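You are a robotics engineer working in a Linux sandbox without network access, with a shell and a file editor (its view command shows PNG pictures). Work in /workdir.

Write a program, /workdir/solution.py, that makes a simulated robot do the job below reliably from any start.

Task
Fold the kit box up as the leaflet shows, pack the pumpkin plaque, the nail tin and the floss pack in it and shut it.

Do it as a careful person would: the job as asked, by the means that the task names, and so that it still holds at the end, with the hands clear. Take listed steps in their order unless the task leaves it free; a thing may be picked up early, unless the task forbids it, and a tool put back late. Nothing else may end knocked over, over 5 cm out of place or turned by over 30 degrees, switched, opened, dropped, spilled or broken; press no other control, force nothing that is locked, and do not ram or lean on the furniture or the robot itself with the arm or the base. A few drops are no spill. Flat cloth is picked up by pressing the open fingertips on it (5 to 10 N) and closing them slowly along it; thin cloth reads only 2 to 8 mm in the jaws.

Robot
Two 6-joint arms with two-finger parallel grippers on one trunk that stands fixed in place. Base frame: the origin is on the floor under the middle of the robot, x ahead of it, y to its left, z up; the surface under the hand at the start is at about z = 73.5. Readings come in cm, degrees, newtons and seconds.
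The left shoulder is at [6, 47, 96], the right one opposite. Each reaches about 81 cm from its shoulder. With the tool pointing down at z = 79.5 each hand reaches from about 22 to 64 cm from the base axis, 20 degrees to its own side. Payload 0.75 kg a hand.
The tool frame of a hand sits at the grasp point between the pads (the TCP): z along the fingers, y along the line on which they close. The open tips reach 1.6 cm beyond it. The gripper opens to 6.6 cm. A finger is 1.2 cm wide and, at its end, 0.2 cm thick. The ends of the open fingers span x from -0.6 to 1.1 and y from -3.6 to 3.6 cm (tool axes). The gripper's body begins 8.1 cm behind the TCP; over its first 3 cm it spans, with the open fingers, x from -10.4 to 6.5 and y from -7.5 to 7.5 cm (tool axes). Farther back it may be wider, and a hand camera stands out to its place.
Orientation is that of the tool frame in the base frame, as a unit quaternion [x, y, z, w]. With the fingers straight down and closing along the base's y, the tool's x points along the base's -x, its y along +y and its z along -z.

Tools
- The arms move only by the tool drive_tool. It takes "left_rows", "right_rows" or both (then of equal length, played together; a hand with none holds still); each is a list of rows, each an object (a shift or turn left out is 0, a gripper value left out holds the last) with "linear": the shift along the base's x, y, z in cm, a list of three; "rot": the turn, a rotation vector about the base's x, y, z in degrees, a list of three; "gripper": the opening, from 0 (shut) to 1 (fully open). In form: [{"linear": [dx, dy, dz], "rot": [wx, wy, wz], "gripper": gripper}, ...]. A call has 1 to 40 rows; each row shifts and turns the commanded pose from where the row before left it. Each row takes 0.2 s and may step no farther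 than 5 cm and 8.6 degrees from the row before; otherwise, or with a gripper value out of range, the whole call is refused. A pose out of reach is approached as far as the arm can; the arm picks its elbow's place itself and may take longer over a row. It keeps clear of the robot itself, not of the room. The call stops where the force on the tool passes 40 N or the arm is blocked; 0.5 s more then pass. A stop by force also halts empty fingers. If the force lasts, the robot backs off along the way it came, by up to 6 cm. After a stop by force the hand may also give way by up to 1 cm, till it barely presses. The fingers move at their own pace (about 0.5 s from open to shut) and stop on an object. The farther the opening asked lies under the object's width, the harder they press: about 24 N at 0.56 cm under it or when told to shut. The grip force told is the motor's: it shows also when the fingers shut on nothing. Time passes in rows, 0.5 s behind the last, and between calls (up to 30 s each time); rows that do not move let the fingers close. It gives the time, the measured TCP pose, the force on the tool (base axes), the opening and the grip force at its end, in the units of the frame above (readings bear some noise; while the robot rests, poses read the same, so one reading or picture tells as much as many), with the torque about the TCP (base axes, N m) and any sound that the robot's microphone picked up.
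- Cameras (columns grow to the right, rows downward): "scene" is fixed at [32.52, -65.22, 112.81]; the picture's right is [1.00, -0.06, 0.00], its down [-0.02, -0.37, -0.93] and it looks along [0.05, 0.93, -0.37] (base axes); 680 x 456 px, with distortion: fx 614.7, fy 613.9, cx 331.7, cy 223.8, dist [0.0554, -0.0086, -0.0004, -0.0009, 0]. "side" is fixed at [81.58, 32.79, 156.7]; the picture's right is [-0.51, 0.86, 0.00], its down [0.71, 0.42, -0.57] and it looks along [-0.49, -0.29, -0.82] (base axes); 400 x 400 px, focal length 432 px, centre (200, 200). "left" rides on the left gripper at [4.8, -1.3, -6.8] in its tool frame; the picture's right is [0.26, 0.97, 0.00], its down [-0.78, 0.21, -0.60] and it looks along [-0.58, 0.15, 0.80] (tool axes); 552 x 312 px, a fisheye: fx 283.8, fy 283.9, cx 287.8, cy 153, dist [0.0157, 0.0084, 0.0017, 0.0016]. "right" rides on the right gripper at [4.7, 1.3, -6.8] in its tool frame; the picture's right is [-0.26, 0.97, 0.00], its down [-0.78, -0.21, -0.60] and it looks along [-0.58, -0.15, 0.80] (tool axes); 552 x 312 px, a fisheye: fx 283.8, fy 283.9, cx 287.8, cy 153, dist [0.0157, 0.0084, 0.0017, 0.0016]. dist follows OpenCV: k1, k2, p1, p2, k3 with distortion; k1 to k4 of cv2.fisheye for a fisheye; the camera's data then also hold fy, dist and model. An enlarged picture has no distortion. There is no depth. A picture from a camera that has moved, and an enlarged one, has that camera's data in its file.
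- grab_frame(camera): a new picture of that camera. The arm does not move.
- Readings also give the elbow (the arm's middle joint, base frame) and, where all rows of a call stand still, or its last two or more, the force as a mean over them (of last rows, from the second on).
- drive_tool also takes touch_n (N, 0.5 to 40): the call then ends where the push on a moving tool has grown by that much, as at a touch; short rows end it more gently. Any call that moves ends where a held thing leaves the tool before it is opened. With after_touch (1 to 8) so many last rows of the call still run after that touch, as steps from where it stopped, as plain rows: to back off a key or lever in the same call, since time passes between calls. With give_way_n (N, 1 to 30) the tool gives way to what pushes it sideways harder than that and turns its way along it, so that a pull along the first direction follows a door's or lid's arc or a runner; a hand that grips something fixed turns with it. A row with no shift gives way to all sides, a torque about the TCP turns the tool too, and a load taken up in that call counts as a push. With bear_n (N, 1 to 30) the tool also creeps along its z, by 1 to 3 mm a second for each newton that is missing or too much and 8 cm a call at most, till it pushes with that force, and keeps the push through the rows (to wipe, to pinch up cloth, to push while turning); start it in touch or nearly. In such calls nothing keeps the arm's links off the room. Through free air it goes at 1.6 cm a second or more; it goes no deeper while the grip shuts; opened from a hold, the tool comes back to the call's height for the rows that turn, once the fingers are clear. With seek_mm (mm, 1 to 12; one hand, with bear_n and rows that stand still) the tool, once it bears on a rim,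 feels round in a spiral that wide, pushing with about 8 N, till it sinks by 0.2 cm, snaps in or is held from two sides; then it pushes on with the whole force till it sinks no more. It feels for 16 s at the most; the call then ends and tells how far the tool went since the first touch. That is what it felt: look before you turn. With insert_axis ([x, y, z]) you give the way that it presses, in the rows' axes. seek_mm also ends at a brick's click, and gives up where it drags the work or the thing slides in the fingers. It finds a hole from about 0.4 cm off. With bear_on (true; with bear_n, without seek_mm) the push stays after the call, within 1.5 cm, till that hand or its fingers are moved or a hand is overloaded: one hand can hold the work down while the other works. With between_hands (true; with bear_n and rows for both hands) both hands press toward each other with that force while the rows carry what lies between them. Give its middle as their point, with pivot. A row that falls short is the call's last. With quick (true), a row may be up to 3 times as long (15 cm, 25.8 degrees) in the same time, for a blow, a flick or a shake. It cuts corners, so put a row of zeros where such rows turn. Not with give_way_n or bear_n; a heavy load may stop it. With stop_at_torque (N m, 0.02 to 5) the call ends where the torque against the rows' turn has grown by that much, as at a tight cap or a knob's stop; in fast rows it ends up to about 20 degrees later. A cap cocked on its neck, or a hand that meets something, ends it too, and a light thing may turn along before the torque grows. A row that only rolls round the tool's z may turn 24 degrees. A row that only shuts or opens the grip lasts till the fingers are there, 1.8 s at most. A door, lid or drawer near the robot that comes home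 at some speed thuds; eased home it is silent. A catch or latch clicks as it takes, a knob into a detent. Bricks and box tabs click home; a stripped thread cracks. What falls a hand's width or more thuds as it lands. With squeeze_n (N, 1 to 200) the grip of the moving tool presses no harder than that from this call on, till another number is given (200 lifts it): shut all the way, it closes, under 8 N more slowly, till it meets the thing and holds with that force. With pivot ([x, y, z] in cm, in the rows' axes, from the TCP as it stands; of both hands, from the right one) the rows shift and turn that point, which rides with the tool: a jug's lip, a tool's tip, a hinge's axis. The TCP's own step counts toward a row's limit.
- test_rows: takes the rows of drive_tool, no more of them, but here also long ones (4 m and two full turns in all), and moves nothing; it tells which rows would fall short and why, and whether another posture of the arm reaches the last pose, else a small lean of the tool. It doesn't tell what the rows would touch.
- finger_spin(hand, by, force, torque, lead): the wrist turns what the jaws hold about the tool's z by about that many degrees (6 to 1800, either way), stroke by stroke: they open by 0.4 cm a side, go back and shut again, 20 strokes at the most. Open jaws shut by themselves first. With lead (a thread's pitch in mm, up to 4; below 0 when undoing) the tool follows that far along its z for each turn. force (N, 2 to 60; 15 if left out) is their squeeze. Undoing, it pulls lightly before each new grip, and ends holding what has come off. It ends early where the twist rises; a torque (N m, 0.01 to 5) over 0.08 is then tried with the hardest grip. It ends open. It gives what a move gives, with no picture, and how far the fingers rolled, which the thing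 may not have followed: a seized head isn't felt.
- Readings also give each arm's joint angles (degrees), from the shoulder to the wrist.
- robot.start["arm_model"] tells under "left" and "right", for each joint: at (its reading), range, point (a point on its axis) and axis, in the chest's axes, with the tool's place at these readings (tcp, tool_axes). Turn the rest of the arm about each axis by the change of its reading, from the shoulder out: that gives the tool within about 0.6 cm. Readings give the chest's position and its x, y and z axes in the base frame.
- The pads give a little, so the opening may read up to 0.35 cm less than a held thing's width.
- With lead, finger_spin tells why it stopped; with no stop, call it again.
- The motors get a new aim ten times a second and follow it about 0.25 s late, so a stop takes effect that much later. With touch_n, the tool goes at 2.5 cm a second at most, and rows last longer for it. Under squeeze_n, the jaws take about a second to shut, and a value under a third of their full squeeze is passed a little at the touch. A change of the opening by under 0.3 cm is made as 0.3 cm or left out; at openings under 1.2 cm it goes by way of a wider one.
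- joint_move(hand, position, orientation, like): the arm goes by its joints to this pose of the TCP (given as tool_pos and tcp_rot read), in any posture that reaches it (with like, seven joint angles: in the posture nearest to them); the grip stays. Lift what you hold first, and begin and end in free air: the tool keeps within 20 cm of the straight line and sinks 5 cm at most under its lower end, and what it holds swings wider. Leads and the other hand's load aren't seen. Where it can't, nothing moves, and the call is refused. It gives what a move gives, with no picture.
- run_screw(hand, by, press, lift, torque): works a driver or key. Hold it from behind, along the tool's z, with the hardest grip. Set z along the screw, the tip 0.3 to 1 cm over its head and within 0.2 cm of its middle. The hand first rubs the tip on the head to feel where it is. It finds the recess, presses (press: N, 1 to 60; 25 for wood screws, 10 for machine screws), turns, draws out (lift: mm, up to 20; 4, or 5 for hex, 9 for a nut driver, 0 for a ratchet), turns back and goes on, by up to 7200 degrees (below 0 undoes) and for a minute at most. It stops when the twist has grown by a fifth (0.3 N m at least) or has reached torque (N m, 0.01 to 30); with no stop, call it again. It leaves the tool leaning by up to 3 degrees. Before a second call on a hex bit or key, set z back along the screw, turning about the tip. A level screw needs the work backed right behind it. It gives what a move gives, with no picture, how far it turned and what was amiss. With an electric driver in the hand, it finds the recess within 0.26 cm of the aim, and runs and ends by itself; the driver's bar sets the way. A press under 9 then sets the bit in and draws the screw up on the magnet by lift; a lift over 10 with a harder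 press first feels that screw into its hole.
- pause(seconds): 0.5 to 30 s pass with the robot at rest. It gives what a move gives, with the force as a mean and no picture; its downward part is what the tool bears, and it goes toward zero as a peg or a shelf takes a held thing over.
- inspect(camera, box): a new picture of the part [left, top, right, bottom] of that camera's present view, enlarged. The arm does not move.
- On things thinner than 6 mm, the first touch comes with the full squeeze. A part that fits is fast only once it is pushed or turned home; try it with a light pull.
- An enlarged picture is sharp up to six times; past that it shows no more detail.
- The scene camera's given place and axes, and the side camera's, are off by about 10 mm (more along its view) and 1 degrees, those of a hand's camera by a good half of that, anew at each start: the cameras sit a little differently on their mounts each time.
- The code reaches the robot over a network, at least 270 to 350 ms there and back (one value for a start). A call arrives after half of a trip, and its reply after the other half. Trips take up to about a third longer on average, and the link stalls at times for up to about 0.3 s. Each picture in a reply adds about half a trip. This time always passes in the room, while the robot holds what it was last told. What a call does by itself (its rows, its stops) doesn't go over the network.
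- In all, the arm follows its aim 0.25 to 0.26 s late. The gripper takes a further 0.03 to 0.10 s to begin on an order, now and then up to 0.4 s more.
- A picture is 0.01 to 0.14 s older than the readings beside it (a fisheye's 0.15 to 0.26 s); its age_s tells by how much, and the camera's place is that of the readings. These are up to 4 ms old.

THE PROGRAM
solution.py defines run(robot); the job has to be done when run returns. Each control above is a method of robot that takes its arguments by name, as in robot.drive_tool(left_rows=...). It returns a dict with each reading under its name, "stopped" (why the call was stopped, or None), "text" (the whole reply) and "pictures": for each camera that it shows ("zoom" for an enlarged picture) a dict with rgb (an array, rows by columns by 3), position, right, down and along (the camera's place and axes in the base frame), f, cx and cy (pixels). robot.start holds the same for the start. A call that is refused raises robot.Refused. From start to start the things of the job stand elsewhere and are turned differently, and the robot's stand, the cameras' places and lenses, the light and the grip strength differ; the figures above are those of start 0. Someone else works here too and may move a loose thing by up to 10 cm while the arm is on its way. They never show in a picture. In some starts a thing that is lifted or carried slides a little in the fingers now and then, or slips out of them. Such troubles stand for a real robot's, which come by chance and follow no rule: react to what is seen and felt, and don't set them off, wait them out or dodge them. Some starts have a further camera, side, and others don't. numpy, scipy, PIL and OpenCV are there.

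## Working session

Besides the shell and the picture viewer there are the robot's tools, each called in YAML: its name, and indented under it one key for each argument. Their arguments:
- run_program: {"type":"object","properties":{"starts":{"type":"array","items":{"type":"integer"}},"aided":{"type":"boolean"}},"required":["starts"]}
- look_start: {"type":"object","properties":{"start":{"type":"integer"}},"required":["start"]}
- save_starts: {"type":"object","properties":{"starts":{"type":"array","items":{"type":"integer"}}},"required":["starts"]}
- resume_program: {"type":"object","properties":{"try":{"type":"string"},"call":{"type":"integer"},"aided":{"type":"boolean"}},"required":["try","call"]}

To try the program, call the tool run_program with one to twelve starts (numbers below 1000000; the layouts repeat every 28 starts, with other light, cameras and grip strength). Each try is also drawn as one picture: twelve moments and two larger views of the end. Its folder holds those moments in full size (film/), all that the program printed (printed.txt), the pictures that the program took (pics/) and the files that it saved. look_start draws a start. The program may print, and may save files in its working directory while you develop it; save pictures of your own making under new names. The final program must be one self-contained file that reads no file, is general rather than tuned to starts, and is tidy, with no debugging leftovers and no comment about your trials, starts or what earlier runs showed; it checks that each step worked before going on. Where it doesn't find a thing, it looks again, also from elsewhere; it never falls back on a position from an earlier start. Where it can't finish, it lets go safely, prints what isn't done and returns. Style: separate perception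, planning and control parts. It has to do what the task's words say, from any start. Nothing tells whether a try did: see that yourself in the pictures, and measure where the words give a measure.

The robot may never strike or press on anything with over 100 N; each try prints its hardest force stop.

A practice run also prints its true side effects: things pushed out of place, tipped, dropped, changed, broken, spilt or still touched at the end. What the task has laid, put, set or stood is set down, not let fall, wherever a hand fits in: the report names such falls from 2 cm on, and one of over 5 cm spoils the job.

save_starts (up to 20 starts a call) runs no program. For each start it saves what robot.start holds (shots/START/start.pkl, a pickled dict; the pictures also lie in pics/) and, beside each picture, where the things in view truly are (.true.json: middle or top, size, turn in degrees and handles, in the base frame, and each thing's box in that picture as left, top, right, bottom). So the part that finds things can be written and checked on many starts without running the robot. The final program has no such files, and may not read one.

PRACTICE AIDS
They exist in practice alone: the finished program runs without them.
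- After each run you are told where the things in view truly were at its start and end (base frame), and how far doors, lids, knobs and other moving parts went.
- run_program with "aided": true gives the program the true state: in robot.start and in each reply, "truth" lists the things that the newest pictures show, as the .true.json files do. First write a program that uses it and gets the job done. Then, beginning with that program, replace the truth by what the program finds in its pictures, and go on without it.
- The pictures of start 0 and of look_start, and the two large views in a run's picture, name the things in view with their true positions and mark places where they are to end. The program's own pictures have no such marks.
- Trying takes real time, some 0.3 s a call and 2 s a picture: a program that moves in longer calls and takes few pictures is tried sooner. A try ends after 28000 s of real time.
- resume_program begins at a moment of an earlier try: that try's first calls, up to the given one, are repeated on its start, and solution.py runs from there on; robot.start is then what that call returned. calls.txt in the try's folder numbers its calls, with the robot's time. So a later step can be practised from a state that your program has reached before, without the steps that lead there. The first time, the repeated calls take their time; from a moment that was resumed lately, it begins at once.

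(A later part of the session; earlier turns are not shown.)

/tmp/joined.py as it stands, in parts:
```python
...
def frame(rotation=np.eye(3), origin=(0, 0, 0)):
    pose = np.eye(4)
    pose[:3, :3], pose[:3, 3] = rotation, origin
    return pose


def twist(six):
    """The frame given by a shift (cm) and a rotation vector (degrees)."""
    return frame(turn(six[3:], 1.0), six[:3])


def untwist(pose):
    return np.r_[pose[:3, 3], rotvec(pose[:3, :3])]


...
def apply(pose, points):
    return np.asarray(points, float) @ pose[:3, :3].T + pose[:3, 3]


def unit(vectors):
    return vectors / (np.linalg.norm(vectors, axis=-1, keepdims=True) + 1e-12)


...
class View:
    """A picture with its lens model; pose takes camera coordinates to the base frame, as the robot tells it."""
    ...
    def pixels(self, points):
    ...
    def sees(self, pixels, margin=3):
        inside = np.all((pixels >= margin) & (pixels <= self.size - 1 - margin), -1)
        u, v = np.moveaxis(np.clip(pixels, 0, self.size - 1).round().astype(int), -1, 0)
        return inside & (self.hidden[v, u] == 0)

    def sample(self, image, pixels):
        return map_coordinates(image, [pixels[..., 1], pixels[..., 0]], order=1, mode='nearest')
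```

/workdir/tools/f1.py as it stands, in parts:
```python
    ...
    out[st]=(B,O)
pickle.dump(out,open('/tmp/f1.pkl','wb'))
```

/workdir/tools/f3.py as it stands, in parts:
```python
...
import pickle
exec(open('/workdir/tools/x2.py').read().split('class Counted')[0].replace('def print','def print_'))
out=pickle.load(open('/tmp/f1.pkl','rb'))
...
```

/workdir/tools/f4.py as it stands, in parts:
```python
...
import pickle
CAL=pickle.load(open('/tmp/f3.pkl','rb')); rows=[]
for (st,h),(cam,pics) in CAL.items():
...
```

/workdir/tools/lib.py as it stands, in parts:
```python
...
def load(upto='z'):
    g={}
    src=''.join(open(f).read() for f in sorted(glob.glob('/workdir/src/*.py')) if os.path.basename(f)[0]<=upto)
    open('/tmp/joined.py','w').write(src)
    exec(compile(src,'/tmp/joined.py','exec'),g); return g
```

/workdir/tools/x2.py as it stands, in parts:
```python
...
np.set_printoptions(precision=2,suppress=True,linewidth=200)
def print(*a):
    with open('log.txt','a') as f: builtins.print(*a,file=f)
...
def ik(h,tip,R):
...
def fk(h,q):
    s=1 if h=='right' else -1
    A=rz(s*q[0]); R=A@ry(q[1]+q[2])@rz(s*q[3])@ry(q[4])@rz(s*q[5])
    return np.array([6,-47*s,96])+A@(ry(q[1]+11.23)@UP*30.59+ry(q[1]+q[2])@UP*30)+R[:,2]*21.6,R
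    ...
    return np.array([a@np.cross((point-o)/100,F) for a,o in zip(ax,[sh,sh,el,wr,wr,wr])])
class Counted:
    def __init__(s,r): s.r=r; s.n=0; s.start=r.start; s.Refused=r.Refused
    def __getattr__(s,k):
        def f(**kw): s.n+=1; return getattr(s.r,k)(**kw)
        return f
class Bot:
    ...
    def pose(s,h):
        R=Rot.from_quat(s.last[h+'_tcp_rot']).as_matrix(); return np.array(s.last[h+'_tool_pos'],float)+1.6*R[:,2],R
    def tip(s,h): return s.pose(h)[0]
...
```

View /workdir/pics/m.png

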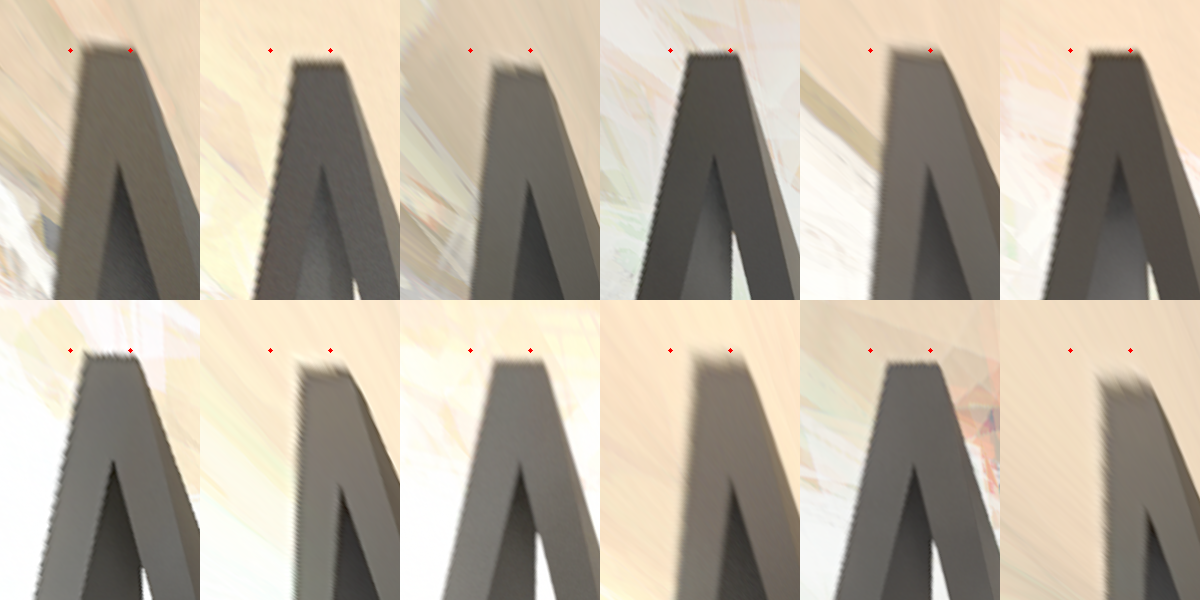

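```bash
cd /workdir && cat > tools/lay.py <<'E'
import sys; sys.path.insert(0,'/workdir/tools'); import lib; globals().update(lib.load('c'))
import json,glob,pickle
tiles=[]; names={}; k=3.4
for s in range(28):
    T={}
    for f in glob.glob(f'shots/{s}/pics/*.true.json'):
        for t in json.load(open(f))['things']:
            if 'centre' in t: T[t['name'],tuple(t['centre'])]=t
    d=pickle.load(open(f'shots/{s}/start.pkl','rb'))
    Xg,Yg=np.meshgrid(10+np.arange(240)/k,72-np.arange(370)/k); P=np.stack([Xg,Yg,Xg*0+73.5],-1); im=np.zeros((370,240,3),np.uint8)
    for c in('scene','side'):
        if c not in d['pictures']: continue
        v=View(d['pictures'][c]); uv=v.pixels(apply(inv(v.pose),P)).astype(np.float32); w=cv2.remap(v.rgb,uv[...,0],uv[...,1],cv2.INTER_LINEAR).astype(np.uint8)
        m=v.sees(uv)
        if c=='scene' or not (im.any(-1).mean()>.75): im[m]=w[m]
    im=im[...,::-1].copy(); px=lambda P:np.int32(np.c_[(P[:,0]-10)*k,(72-P[:,1])*k])
    for y in(0,20,40,60): cv2.polylines(im,[px(np.array([[10,y],[85,y]]))],0,(0,220,220))
    for x in(17,40,60): cv2.polylines(im,[px(np.array([[x,72],[x,-50]]))],0,(0,220,220))
    for (n,c),t in T.items():
        names[n]=names.get(n,0)+1
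        if n=='string pin': continue
        a=np.radians(t.get('yaw',0)); R=np.array([[np.cos(a),-np.sin(a)],[np.sin(a),np.cos(a)]]); w,h=np.array(t['size'][:2])/2
        P=np.array([[-w,-h],[w,-h],[w,h],[-w,h]])
        col=(0,0,255) if n in('nail tin','floss pack','pumpkin plaque') else (255,0,0)
        if n=='kit box': P=np.array([[-7,-19],[7,-19],[7.5,-13],[13,-13],[13,13],[11.7,25],[6,31.6],[-6,31.6],[-11.7,25],[-13,13],[-13,-13],[-7.5,-13]]); col=(0,120,200)
        cv2.polylines(im,[px(P@R.T+c[:2])],1,col)
    cv2.putText(im,str(s),(2,15),0,.5,(0,255,0)); tiles.append(im)
print(names)
cv2.imwrite('pics/m.png',np.vstack([np.hstack(tiles[i:i+7]) for i in range(0,28,7)]))
E
python3 tools/lay.py
```

```text
Traceback (most recent call last):
  File "/workdir/tools/lay.py", line 22, in <module>
    a=np.radians(t.get('yaw',0)); R=np.array([[np.cos(a),-np.sin(a)],[np.sin(a),np.cos(a)]]); w,h=np.array(t['size'][:2])/2
                                                                                                           ~^^^^^^^^
KeyError: 'size'
```

View /workdir/pics/m.png

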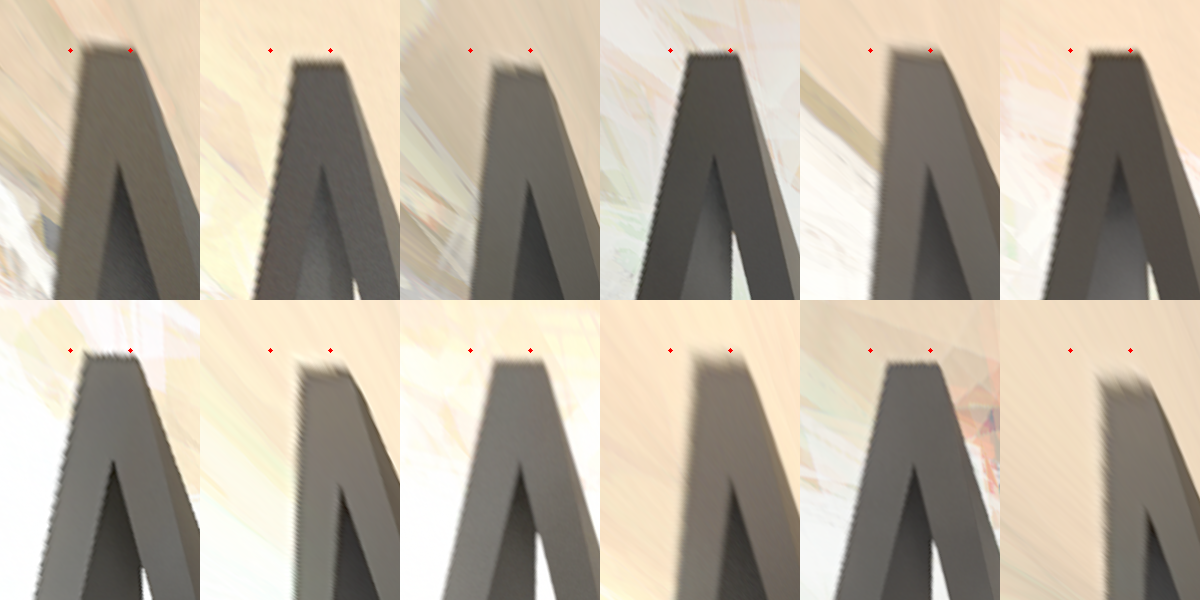

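```bash
cd /workdir && sed -i "s/if n=='string pin': continue/if n=='string pin' or 'size' not in t: continue/" tools/lay.py && python3 tools/lay.py
```

```text
{'kit box': 28, 'pumpkin plaque': 28, 'nail tin': 28, 'floss pack': 28, 'string pin': 189, 'pin holder': 11, 'kit box inner wall': 6, 'kit box wall top': 10, 'kit box left front ear': 9, 'leaflet': 5, 'kit box right lid wing': 3, 'kit box right back ear': 11, 'kit box lid': 3, 'kit box lid flap': 1, 'kit box back wall': 15, 'kit box right side': 12, 'kit box right front ear': 9, 'kit box front wall': 11, 'kit box left side': 10, 'kit box left back ear': 3}
```

View /workdir/pics/m.png

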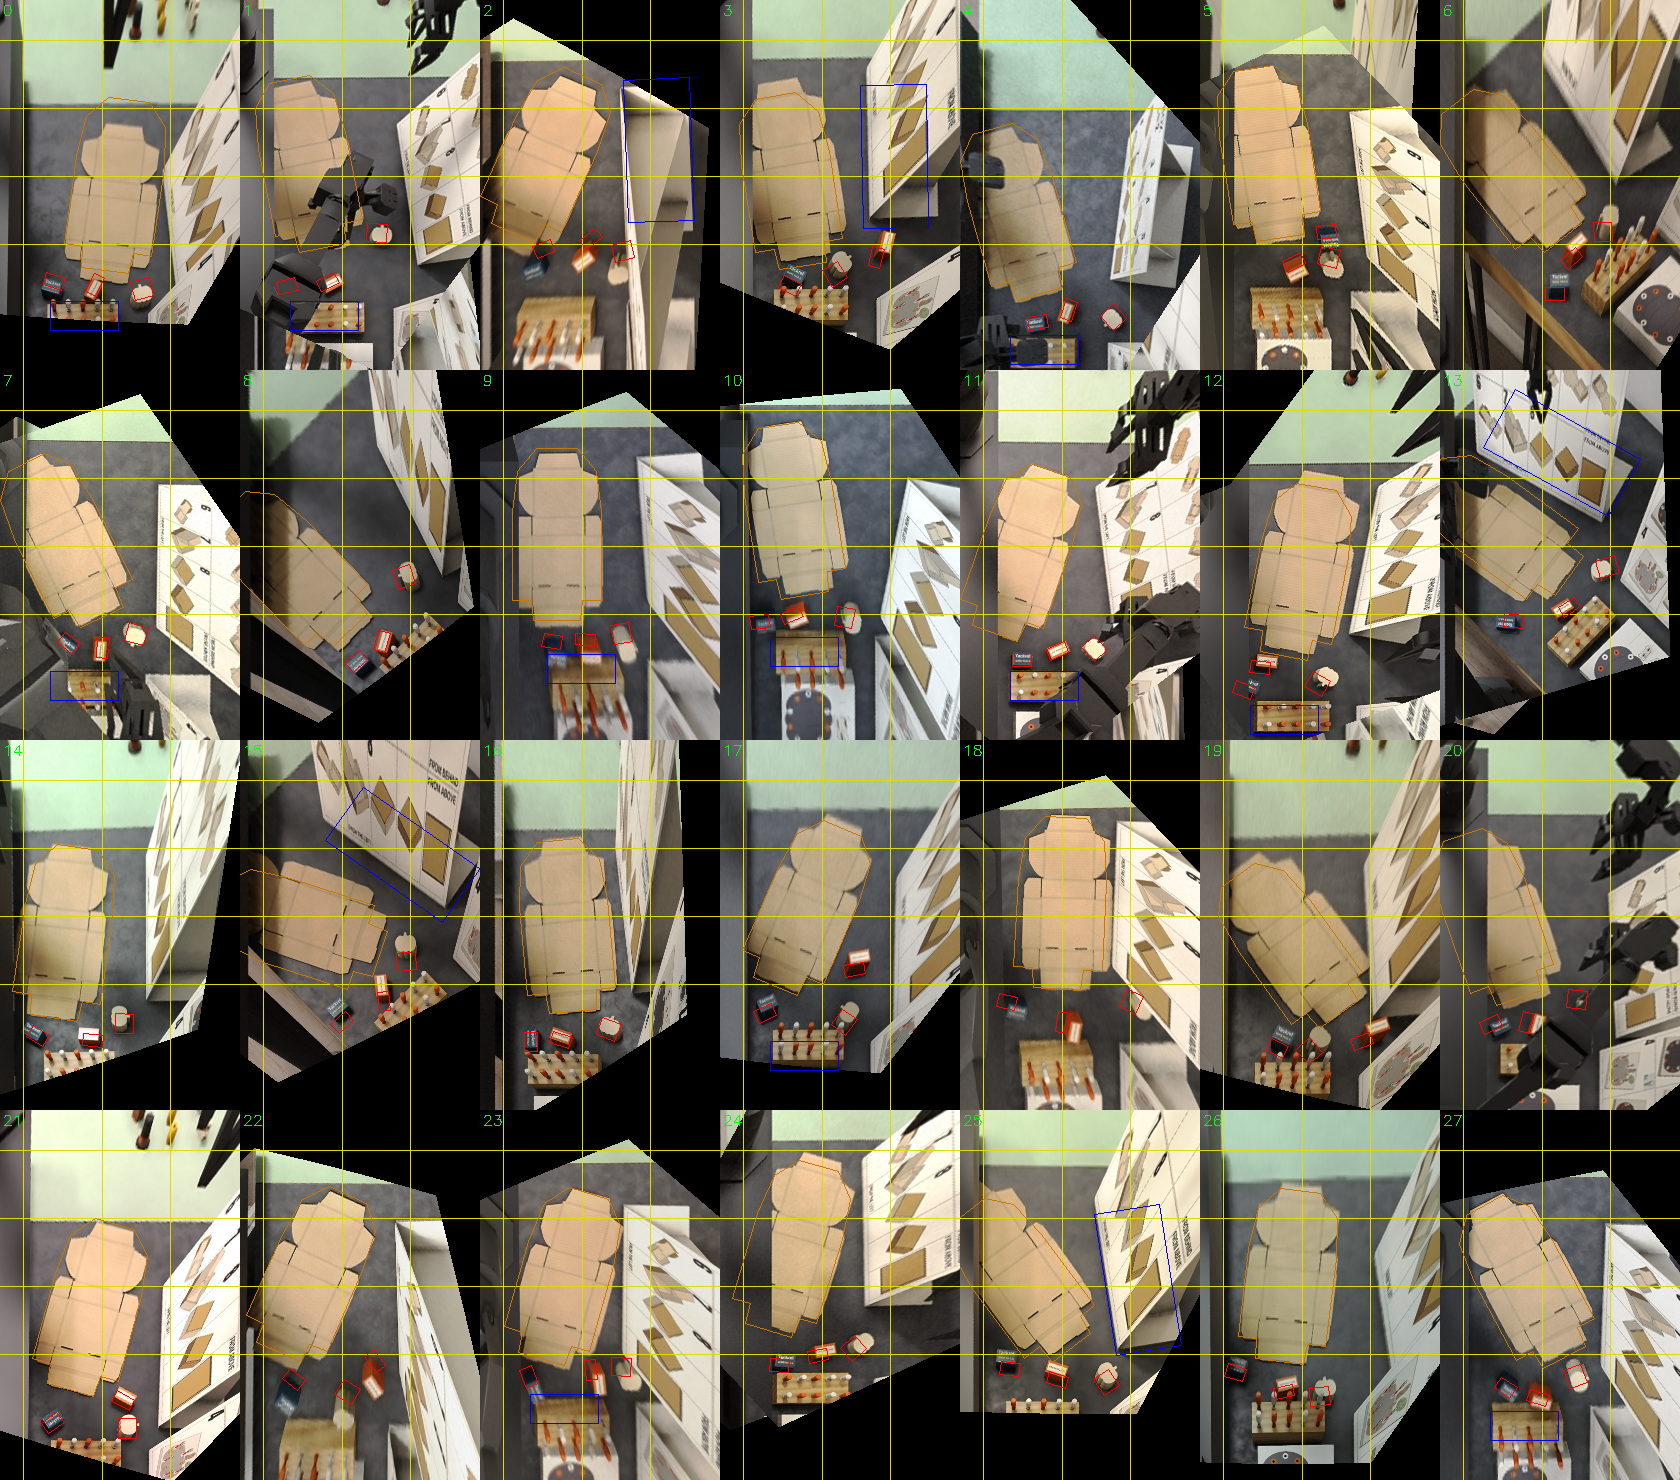

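```bash
cd /workdir
cat > tools/f5.py <<'E'
import sys; sys.path.insert(0,'/workdir/tools'); import lib; globals().update(lib.load('c'))
import pickle
exec(open('/workdir/tools/x2.py').read().split('class Counted')[0].replace('def print','def print_'))
out=pickle.load(open('/tmp/f1.pkl','rb')); CAL=pickle.load(open('/tmp/f3.pkl','rb'))
def FK(h,q):
    t,R=fk(h,q); return frame(R,t)
def fpts(g,s):
    x0,a,y0,z0,fx,fy,ny,nx,nyy=g; t=np.linspace(.3,2.5,8)[:,None]; u=np.linspace(-.6,.6,4)[:,None]
    far=np.array([x0-a,y0,z0])+t*[-fx,fy,-1]; tip=np.array([x0,y0,z0])+u*[a,0,0]; near=np.array([x0+a,y0+ny,z0])+t*[nx,nyy,-1]
    P=np.vstack([far,tip,near]); T=np.vstack([far*0+[fx,-fy,1],tip*0+[1,0,0],near*0+[nx,nyy,-1]])
    return P*[1,s,1],T*[1,s,1]
SETS=[]
for st,(B,O) in out.items():
  for h in('left','right'):
    D=[]
    for hh,r,T,n,m,C,dark in O:
        if hh!=h: continue
        R=Rot.from_quat(r[h+'_tcp_rot']).as_matrix(); tip=np.array(r[h+'_tool_pos'])+1.6*R[:,2]; q=ik(h,tip,R)
        cam=inv(frame(R,tip))@View(r['pic']).pose; D.append((q,T,np.linalg.cholesky(inv(C+np.diag([.05,.05,.05,.1,.1,.1])**2)).T))
    pics=CAL[st,h][1]; SETS.append(dict(h=h,B=B,D=D,cam=cam,v=View(pics[0]),im=np.percentile([p['rgb'].mean(-1) for p in pics],85,axis=0),x=np.r_[np.zeros(6),untwist(inv(cam)@CAL[st,h][0]),np.zeros(6)]))
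sg=np.array([2]*6+[.6]*3+[.6]*3+[.5,.5,1,.3,.7,.7])
def kin(S,x):
    o=[x/sg]
    for q,T,L in S['D']:
        g=np.array([0,x[16]*(30.59*np.sin(np.radians(q[1]+11.23))+30*np.sin(np.radians(q[1]+q[2])))/50,x[17]*np.sin(np.radians(q[1]+q[2])),0,0,0])
        o.append(L@untwist(inv(T)@inv(S['B']@twist([x[12],x[13],x[15],0,0,x[14]]))@FK(S['h'],q+x[:6]+g)@S['cam']@twist(x[6:12])))
    return np.concatenate(o)
def fing(S,x,g):
    W=inv(S['cam']@twist(x[6:12])); U=[];N=[]
    for s in(-1,1):
        P,T=fpts(g,s); uv=S['v'].pixels(apply(W,P)); t=unit(S['v'].pixels(apply(W,P+.01*T))-uv); U.append(uv); N.append(np.c_[-t[:,1],t[:,0]]*-s)
    return np.vstack(U),np.vstack(N)
g=np.array([.25,.5,3.3,0,.2,.09,.2,.33,.47]); gs=np.array([1,1,1,1,1,1,.02,1,.03]); g0=g.copy()
for reach in(12,8,4,3):
    for S in SETS:
        uv,n=fing(S,S['x'],g); s=np.arange(-reach,reach+.1,.25); G=np.abs(gaussian_filter1d(S['v'].sample(S['im'],uv[:,None]+n[:,None]*s[:,None]),3,axis=1,order=1))
        S['tgt']=uv+n*s[G.argmax(1)][:,None]
    def res(z):
        o=[(z[:9]-g0)/gs]
        for i,S in enumerate(SETS):
            x=z[9+18*i:27+18*i]; uv,n=fing(S,x,z[:9]); o+=[kin(S,x),((uv-S['tgt'])*n).sum(1)/1.0]
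        return np.concatenate(o)
    z=least_squares(res,np.r_[g,np.concatenate([S['x'] for S in SETS])],loss='soft_l1',f_scale=1.5,max_nfev=5).x; g=z[:9]
    for i,S in enumerate(SETS): S['x']=z[9+18*i:27+18*i]
    print(reach,g.round(3).tolist())
for S in SETS:
    uv,n=fing(S,S['x'],g); r=((uv-S['tgt'])*n).sum(1); print(S['h'],'kin %.0f'%(kin(S,S['x'])**2).sum(),'px %.2f'%r.std(),S['x'].round(1))
pickle.dump([(S['cam']@twist(S['x'][6:12]),S['v'],S['im']) for S in SETS],open('/tmp/f5.pkl','wb')) if 0 else None
ims=[]
for S in SETS[:4]:
    im=cv2.cvtColor((255*(S['im']/255)**.6).astype(np.uint8),cv2.COLOR_GRAY2BGR); W=inv(S['cam']@twist(S['x'][6:12]))
    for p in fing(S,S['x'],g)[0]: im[int(round(p[1])),int(round(p[0]))]=(0,0,255)
    for s in(-1,1):
        t=np.linspace(0,8.5,9)[:,None]; P=np.vstack([np.array([.25+a*.6,3.3+b*.3,.1])+t*[{-1:-.25,1:.4}[a],.5*b+.05*(1-b),-1] for a in(-1,1) for b in(0,1)])*[1,s,1]
        cv2.polylines(im,[cv2.convexHull(np.int32(S['v'].pixels(apply(W,P))))],1,(0,255,0))
    ims.append(im)
cv2.imwrite('pics/m.png',np.vstack([np.hstack(ims[:2]),np.hstack(ims[2:])]))
E
time python3 tools/f5.py
```

```text
12 [0.19, 0.463, 3.326, -0.03, 0.241, 0.058, 0.2, 0.191, 0.456]
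8 [0.442, 0.543, 3.291, -0.082, 0.348, 0.087, 0.232, 0.235, 0.548]
4 [0.425, 0.503, 3.282, -0.085, 0.335, 0.087, 0.22, 0.277, 0.512]
3 [0.315, 0.476, 3.296, -0.082, 0.371, 0.106, 0.204, 0.316, 0.466]
left kin 290 px 1.39 [-0.8 -0.1  0.2  4.5 -0.7 -0.   0.5  0.1 -0.7 -0.1  0.9 -0.4 -0.3 -0.7 -0.  -0.  -0.2  0.2]
right kin 96 px 1.42 [ 0.4 -0.3 -0.4 -0.9 -1.6 -1.2 -0.3 -0.6 -1.1 -0.1  0.1 -0.6  0.6  0.2  0.3  0.3  0.4 -0.2]
left kin 90 px 0.71 [ 0.   0.1  0.  -0.9  0.1 -0.1 -0.2  0.3  0.2  0.3 -0.4  0.3  0.   0.3 -0.1 -0.1  0.2 -0.1]
right kin 80 px 0.85 [-0.1 -0.3 -0.4  1.9 -0.6 -1.1  0.2  0.4 -0.3  0.   0.4  0.1  0.1  0.3  0.   0.2  0.1 -0.2]
left kin 96 px 0.95 [-0.3  0.1 -0.   0.5  2.2  0.2  0.4 -0.4 -0.2 -0.1  0.1 -0.1 -0.7 -0.1  0.3  0.2 -0.2  0.1]
right kin 55 px 0.99 [-0.3  0.2  0.1  0.8  0.7  0.   0.6 -0.2 -0.7  0.1 -0.7 -0.3 -0.3 -0.1 -0.1 -0.1 -0.1  0.1]
real	0m35.215s
user	0m35.601s
sys	0m0.360s
```

```bash
cd /workdir && python3 - <<'E'
s=open('tools/f5.py').read()
a=s.index("    z=least_squares(res"); b=s.index("    for i,S in enumerate(SETS): S['x']=z")
s=s[:a]+"""    z=np.r_[g,np.concatenate([S['x'] for S in SETS])]
    for it in range(2):
        H=np.zeros((len(z),len(z))); bb=np.zeros(len(z)); H[:9,:9]=np.diag(1/gs**2); bb[:9]=(z[:9]-g0)/gs**2
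        for i,S in enumerate(SETS):
            idx=np.r_[0:9,9+18*i:27+18*i]
            def f(y):
                uv,n=fing(S,y[9:],y[:9]); return np.r_[kin(S,y[9:]),((uv-S['tgt'])*n).sum(1)/.7]
            r=f(z[idx]); J=np.stack([(f(z[idx]+e*1e-4)-r)/1e-4 for e in np.eye(27)],1); w=1/(1+(r/max(2,reach/2))**2)
            H[np.ix_(idx,idx)]+=J.T@(J*w[:,None]); bb[idx]+=J.T@(w*r)
        z=z-np.linalg.solve(H,bb)
    g=z[:9]
"""+s[b:]
s=s.replace("(12,8,4,3)","(12,10,8,6,4,3,3)").replace("[.25,.5,3.3,0,.2,.09,.2,.33,.47]","[.3,.48,3.3,0,.33,.09,.2,.33,.47]")
open('tools/f5.py','w').write(s)
E
time python3 tools/f5.py
```

```text
12 [0.334, 0.468, 3.273, -0.171, 0.324, 0.081, 0.195, 0.239, 0.433]
10 [0.338, 0.485, 3.278, -0.154, 0.349, 0.094, 0.199, 0.197, 0.45]
8 [0.34, 0.487, 3.276, -0.164, 0.348, 0.095, 0.198, 0.197, 0.451]
6 [0.349, 0.484, 3.27, -0.172, 0.35, 0.095, 0.199, 0.198, 0.448]
4 [0.362, 0.485, 3.263, -0.193, 0.348, 0.095, 0.199, 0.197, 0.45]
3 [0.365, 0.484, 3.261, -0.193, 0.351, 0.096, 0.199, 0.197, 0.448]
3 [0.364, 0.484, 3.262, -0.195, 0.348, 0.094, 0.199, 0.197, 0.45]
left kin 70 px 0.13 [-1.2 -0.8  0.3  3.8 -0.6  0.8  0.7  0.2 -0.7  0.2  0.1  0.2 -0.  -0.  -0.1  0.2  0.   0.6]
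right kin 70 px 0.15 [ 0.6  0.2 -0.7 -0.6 -1.9 -2.8 -0.2 -0.5 -1.2 -0.2 -0.7  0.4  0.3  0.4  0.7  0.1  0.2  0.2]
left kin 90 px 0.18 [ 0.1 -0.2  0.3 -0.9  0.2 -0.1 -0.2  0.3  0.1  0.3 -0.4  0.3 -0.   0.2 -0.3  0.   0.4 -0.4]
right kin 67 px 0.13 [-0.2 -0.4 -0.6  1.9 -0.8 -1.7  0.2  0.4 -0.3  0.1  0.2  0.4  0.2  0.2  0.2  0.2  0.1  0.2]
left kin 90 px 0.16 [-0.6  0.  -0.1  0.5  2.3  0.   0.4 -0.4 -0.2 -0.1  0.1 -0.1 -0.5  0.1  0.4  0.2 -0.1  0. ]
right kin 53 px 0.12 [-0.5  0.4 -0.3  0.9  1.4 -0.3  0.6 -0.2 -0.7 -0.  -0.9 -0.2 -0.1 -0.1 -0.2  0.1 -0.2 -0.2]
real	0m8.983s
user	0m8.698s
sys	0m0.291s
```

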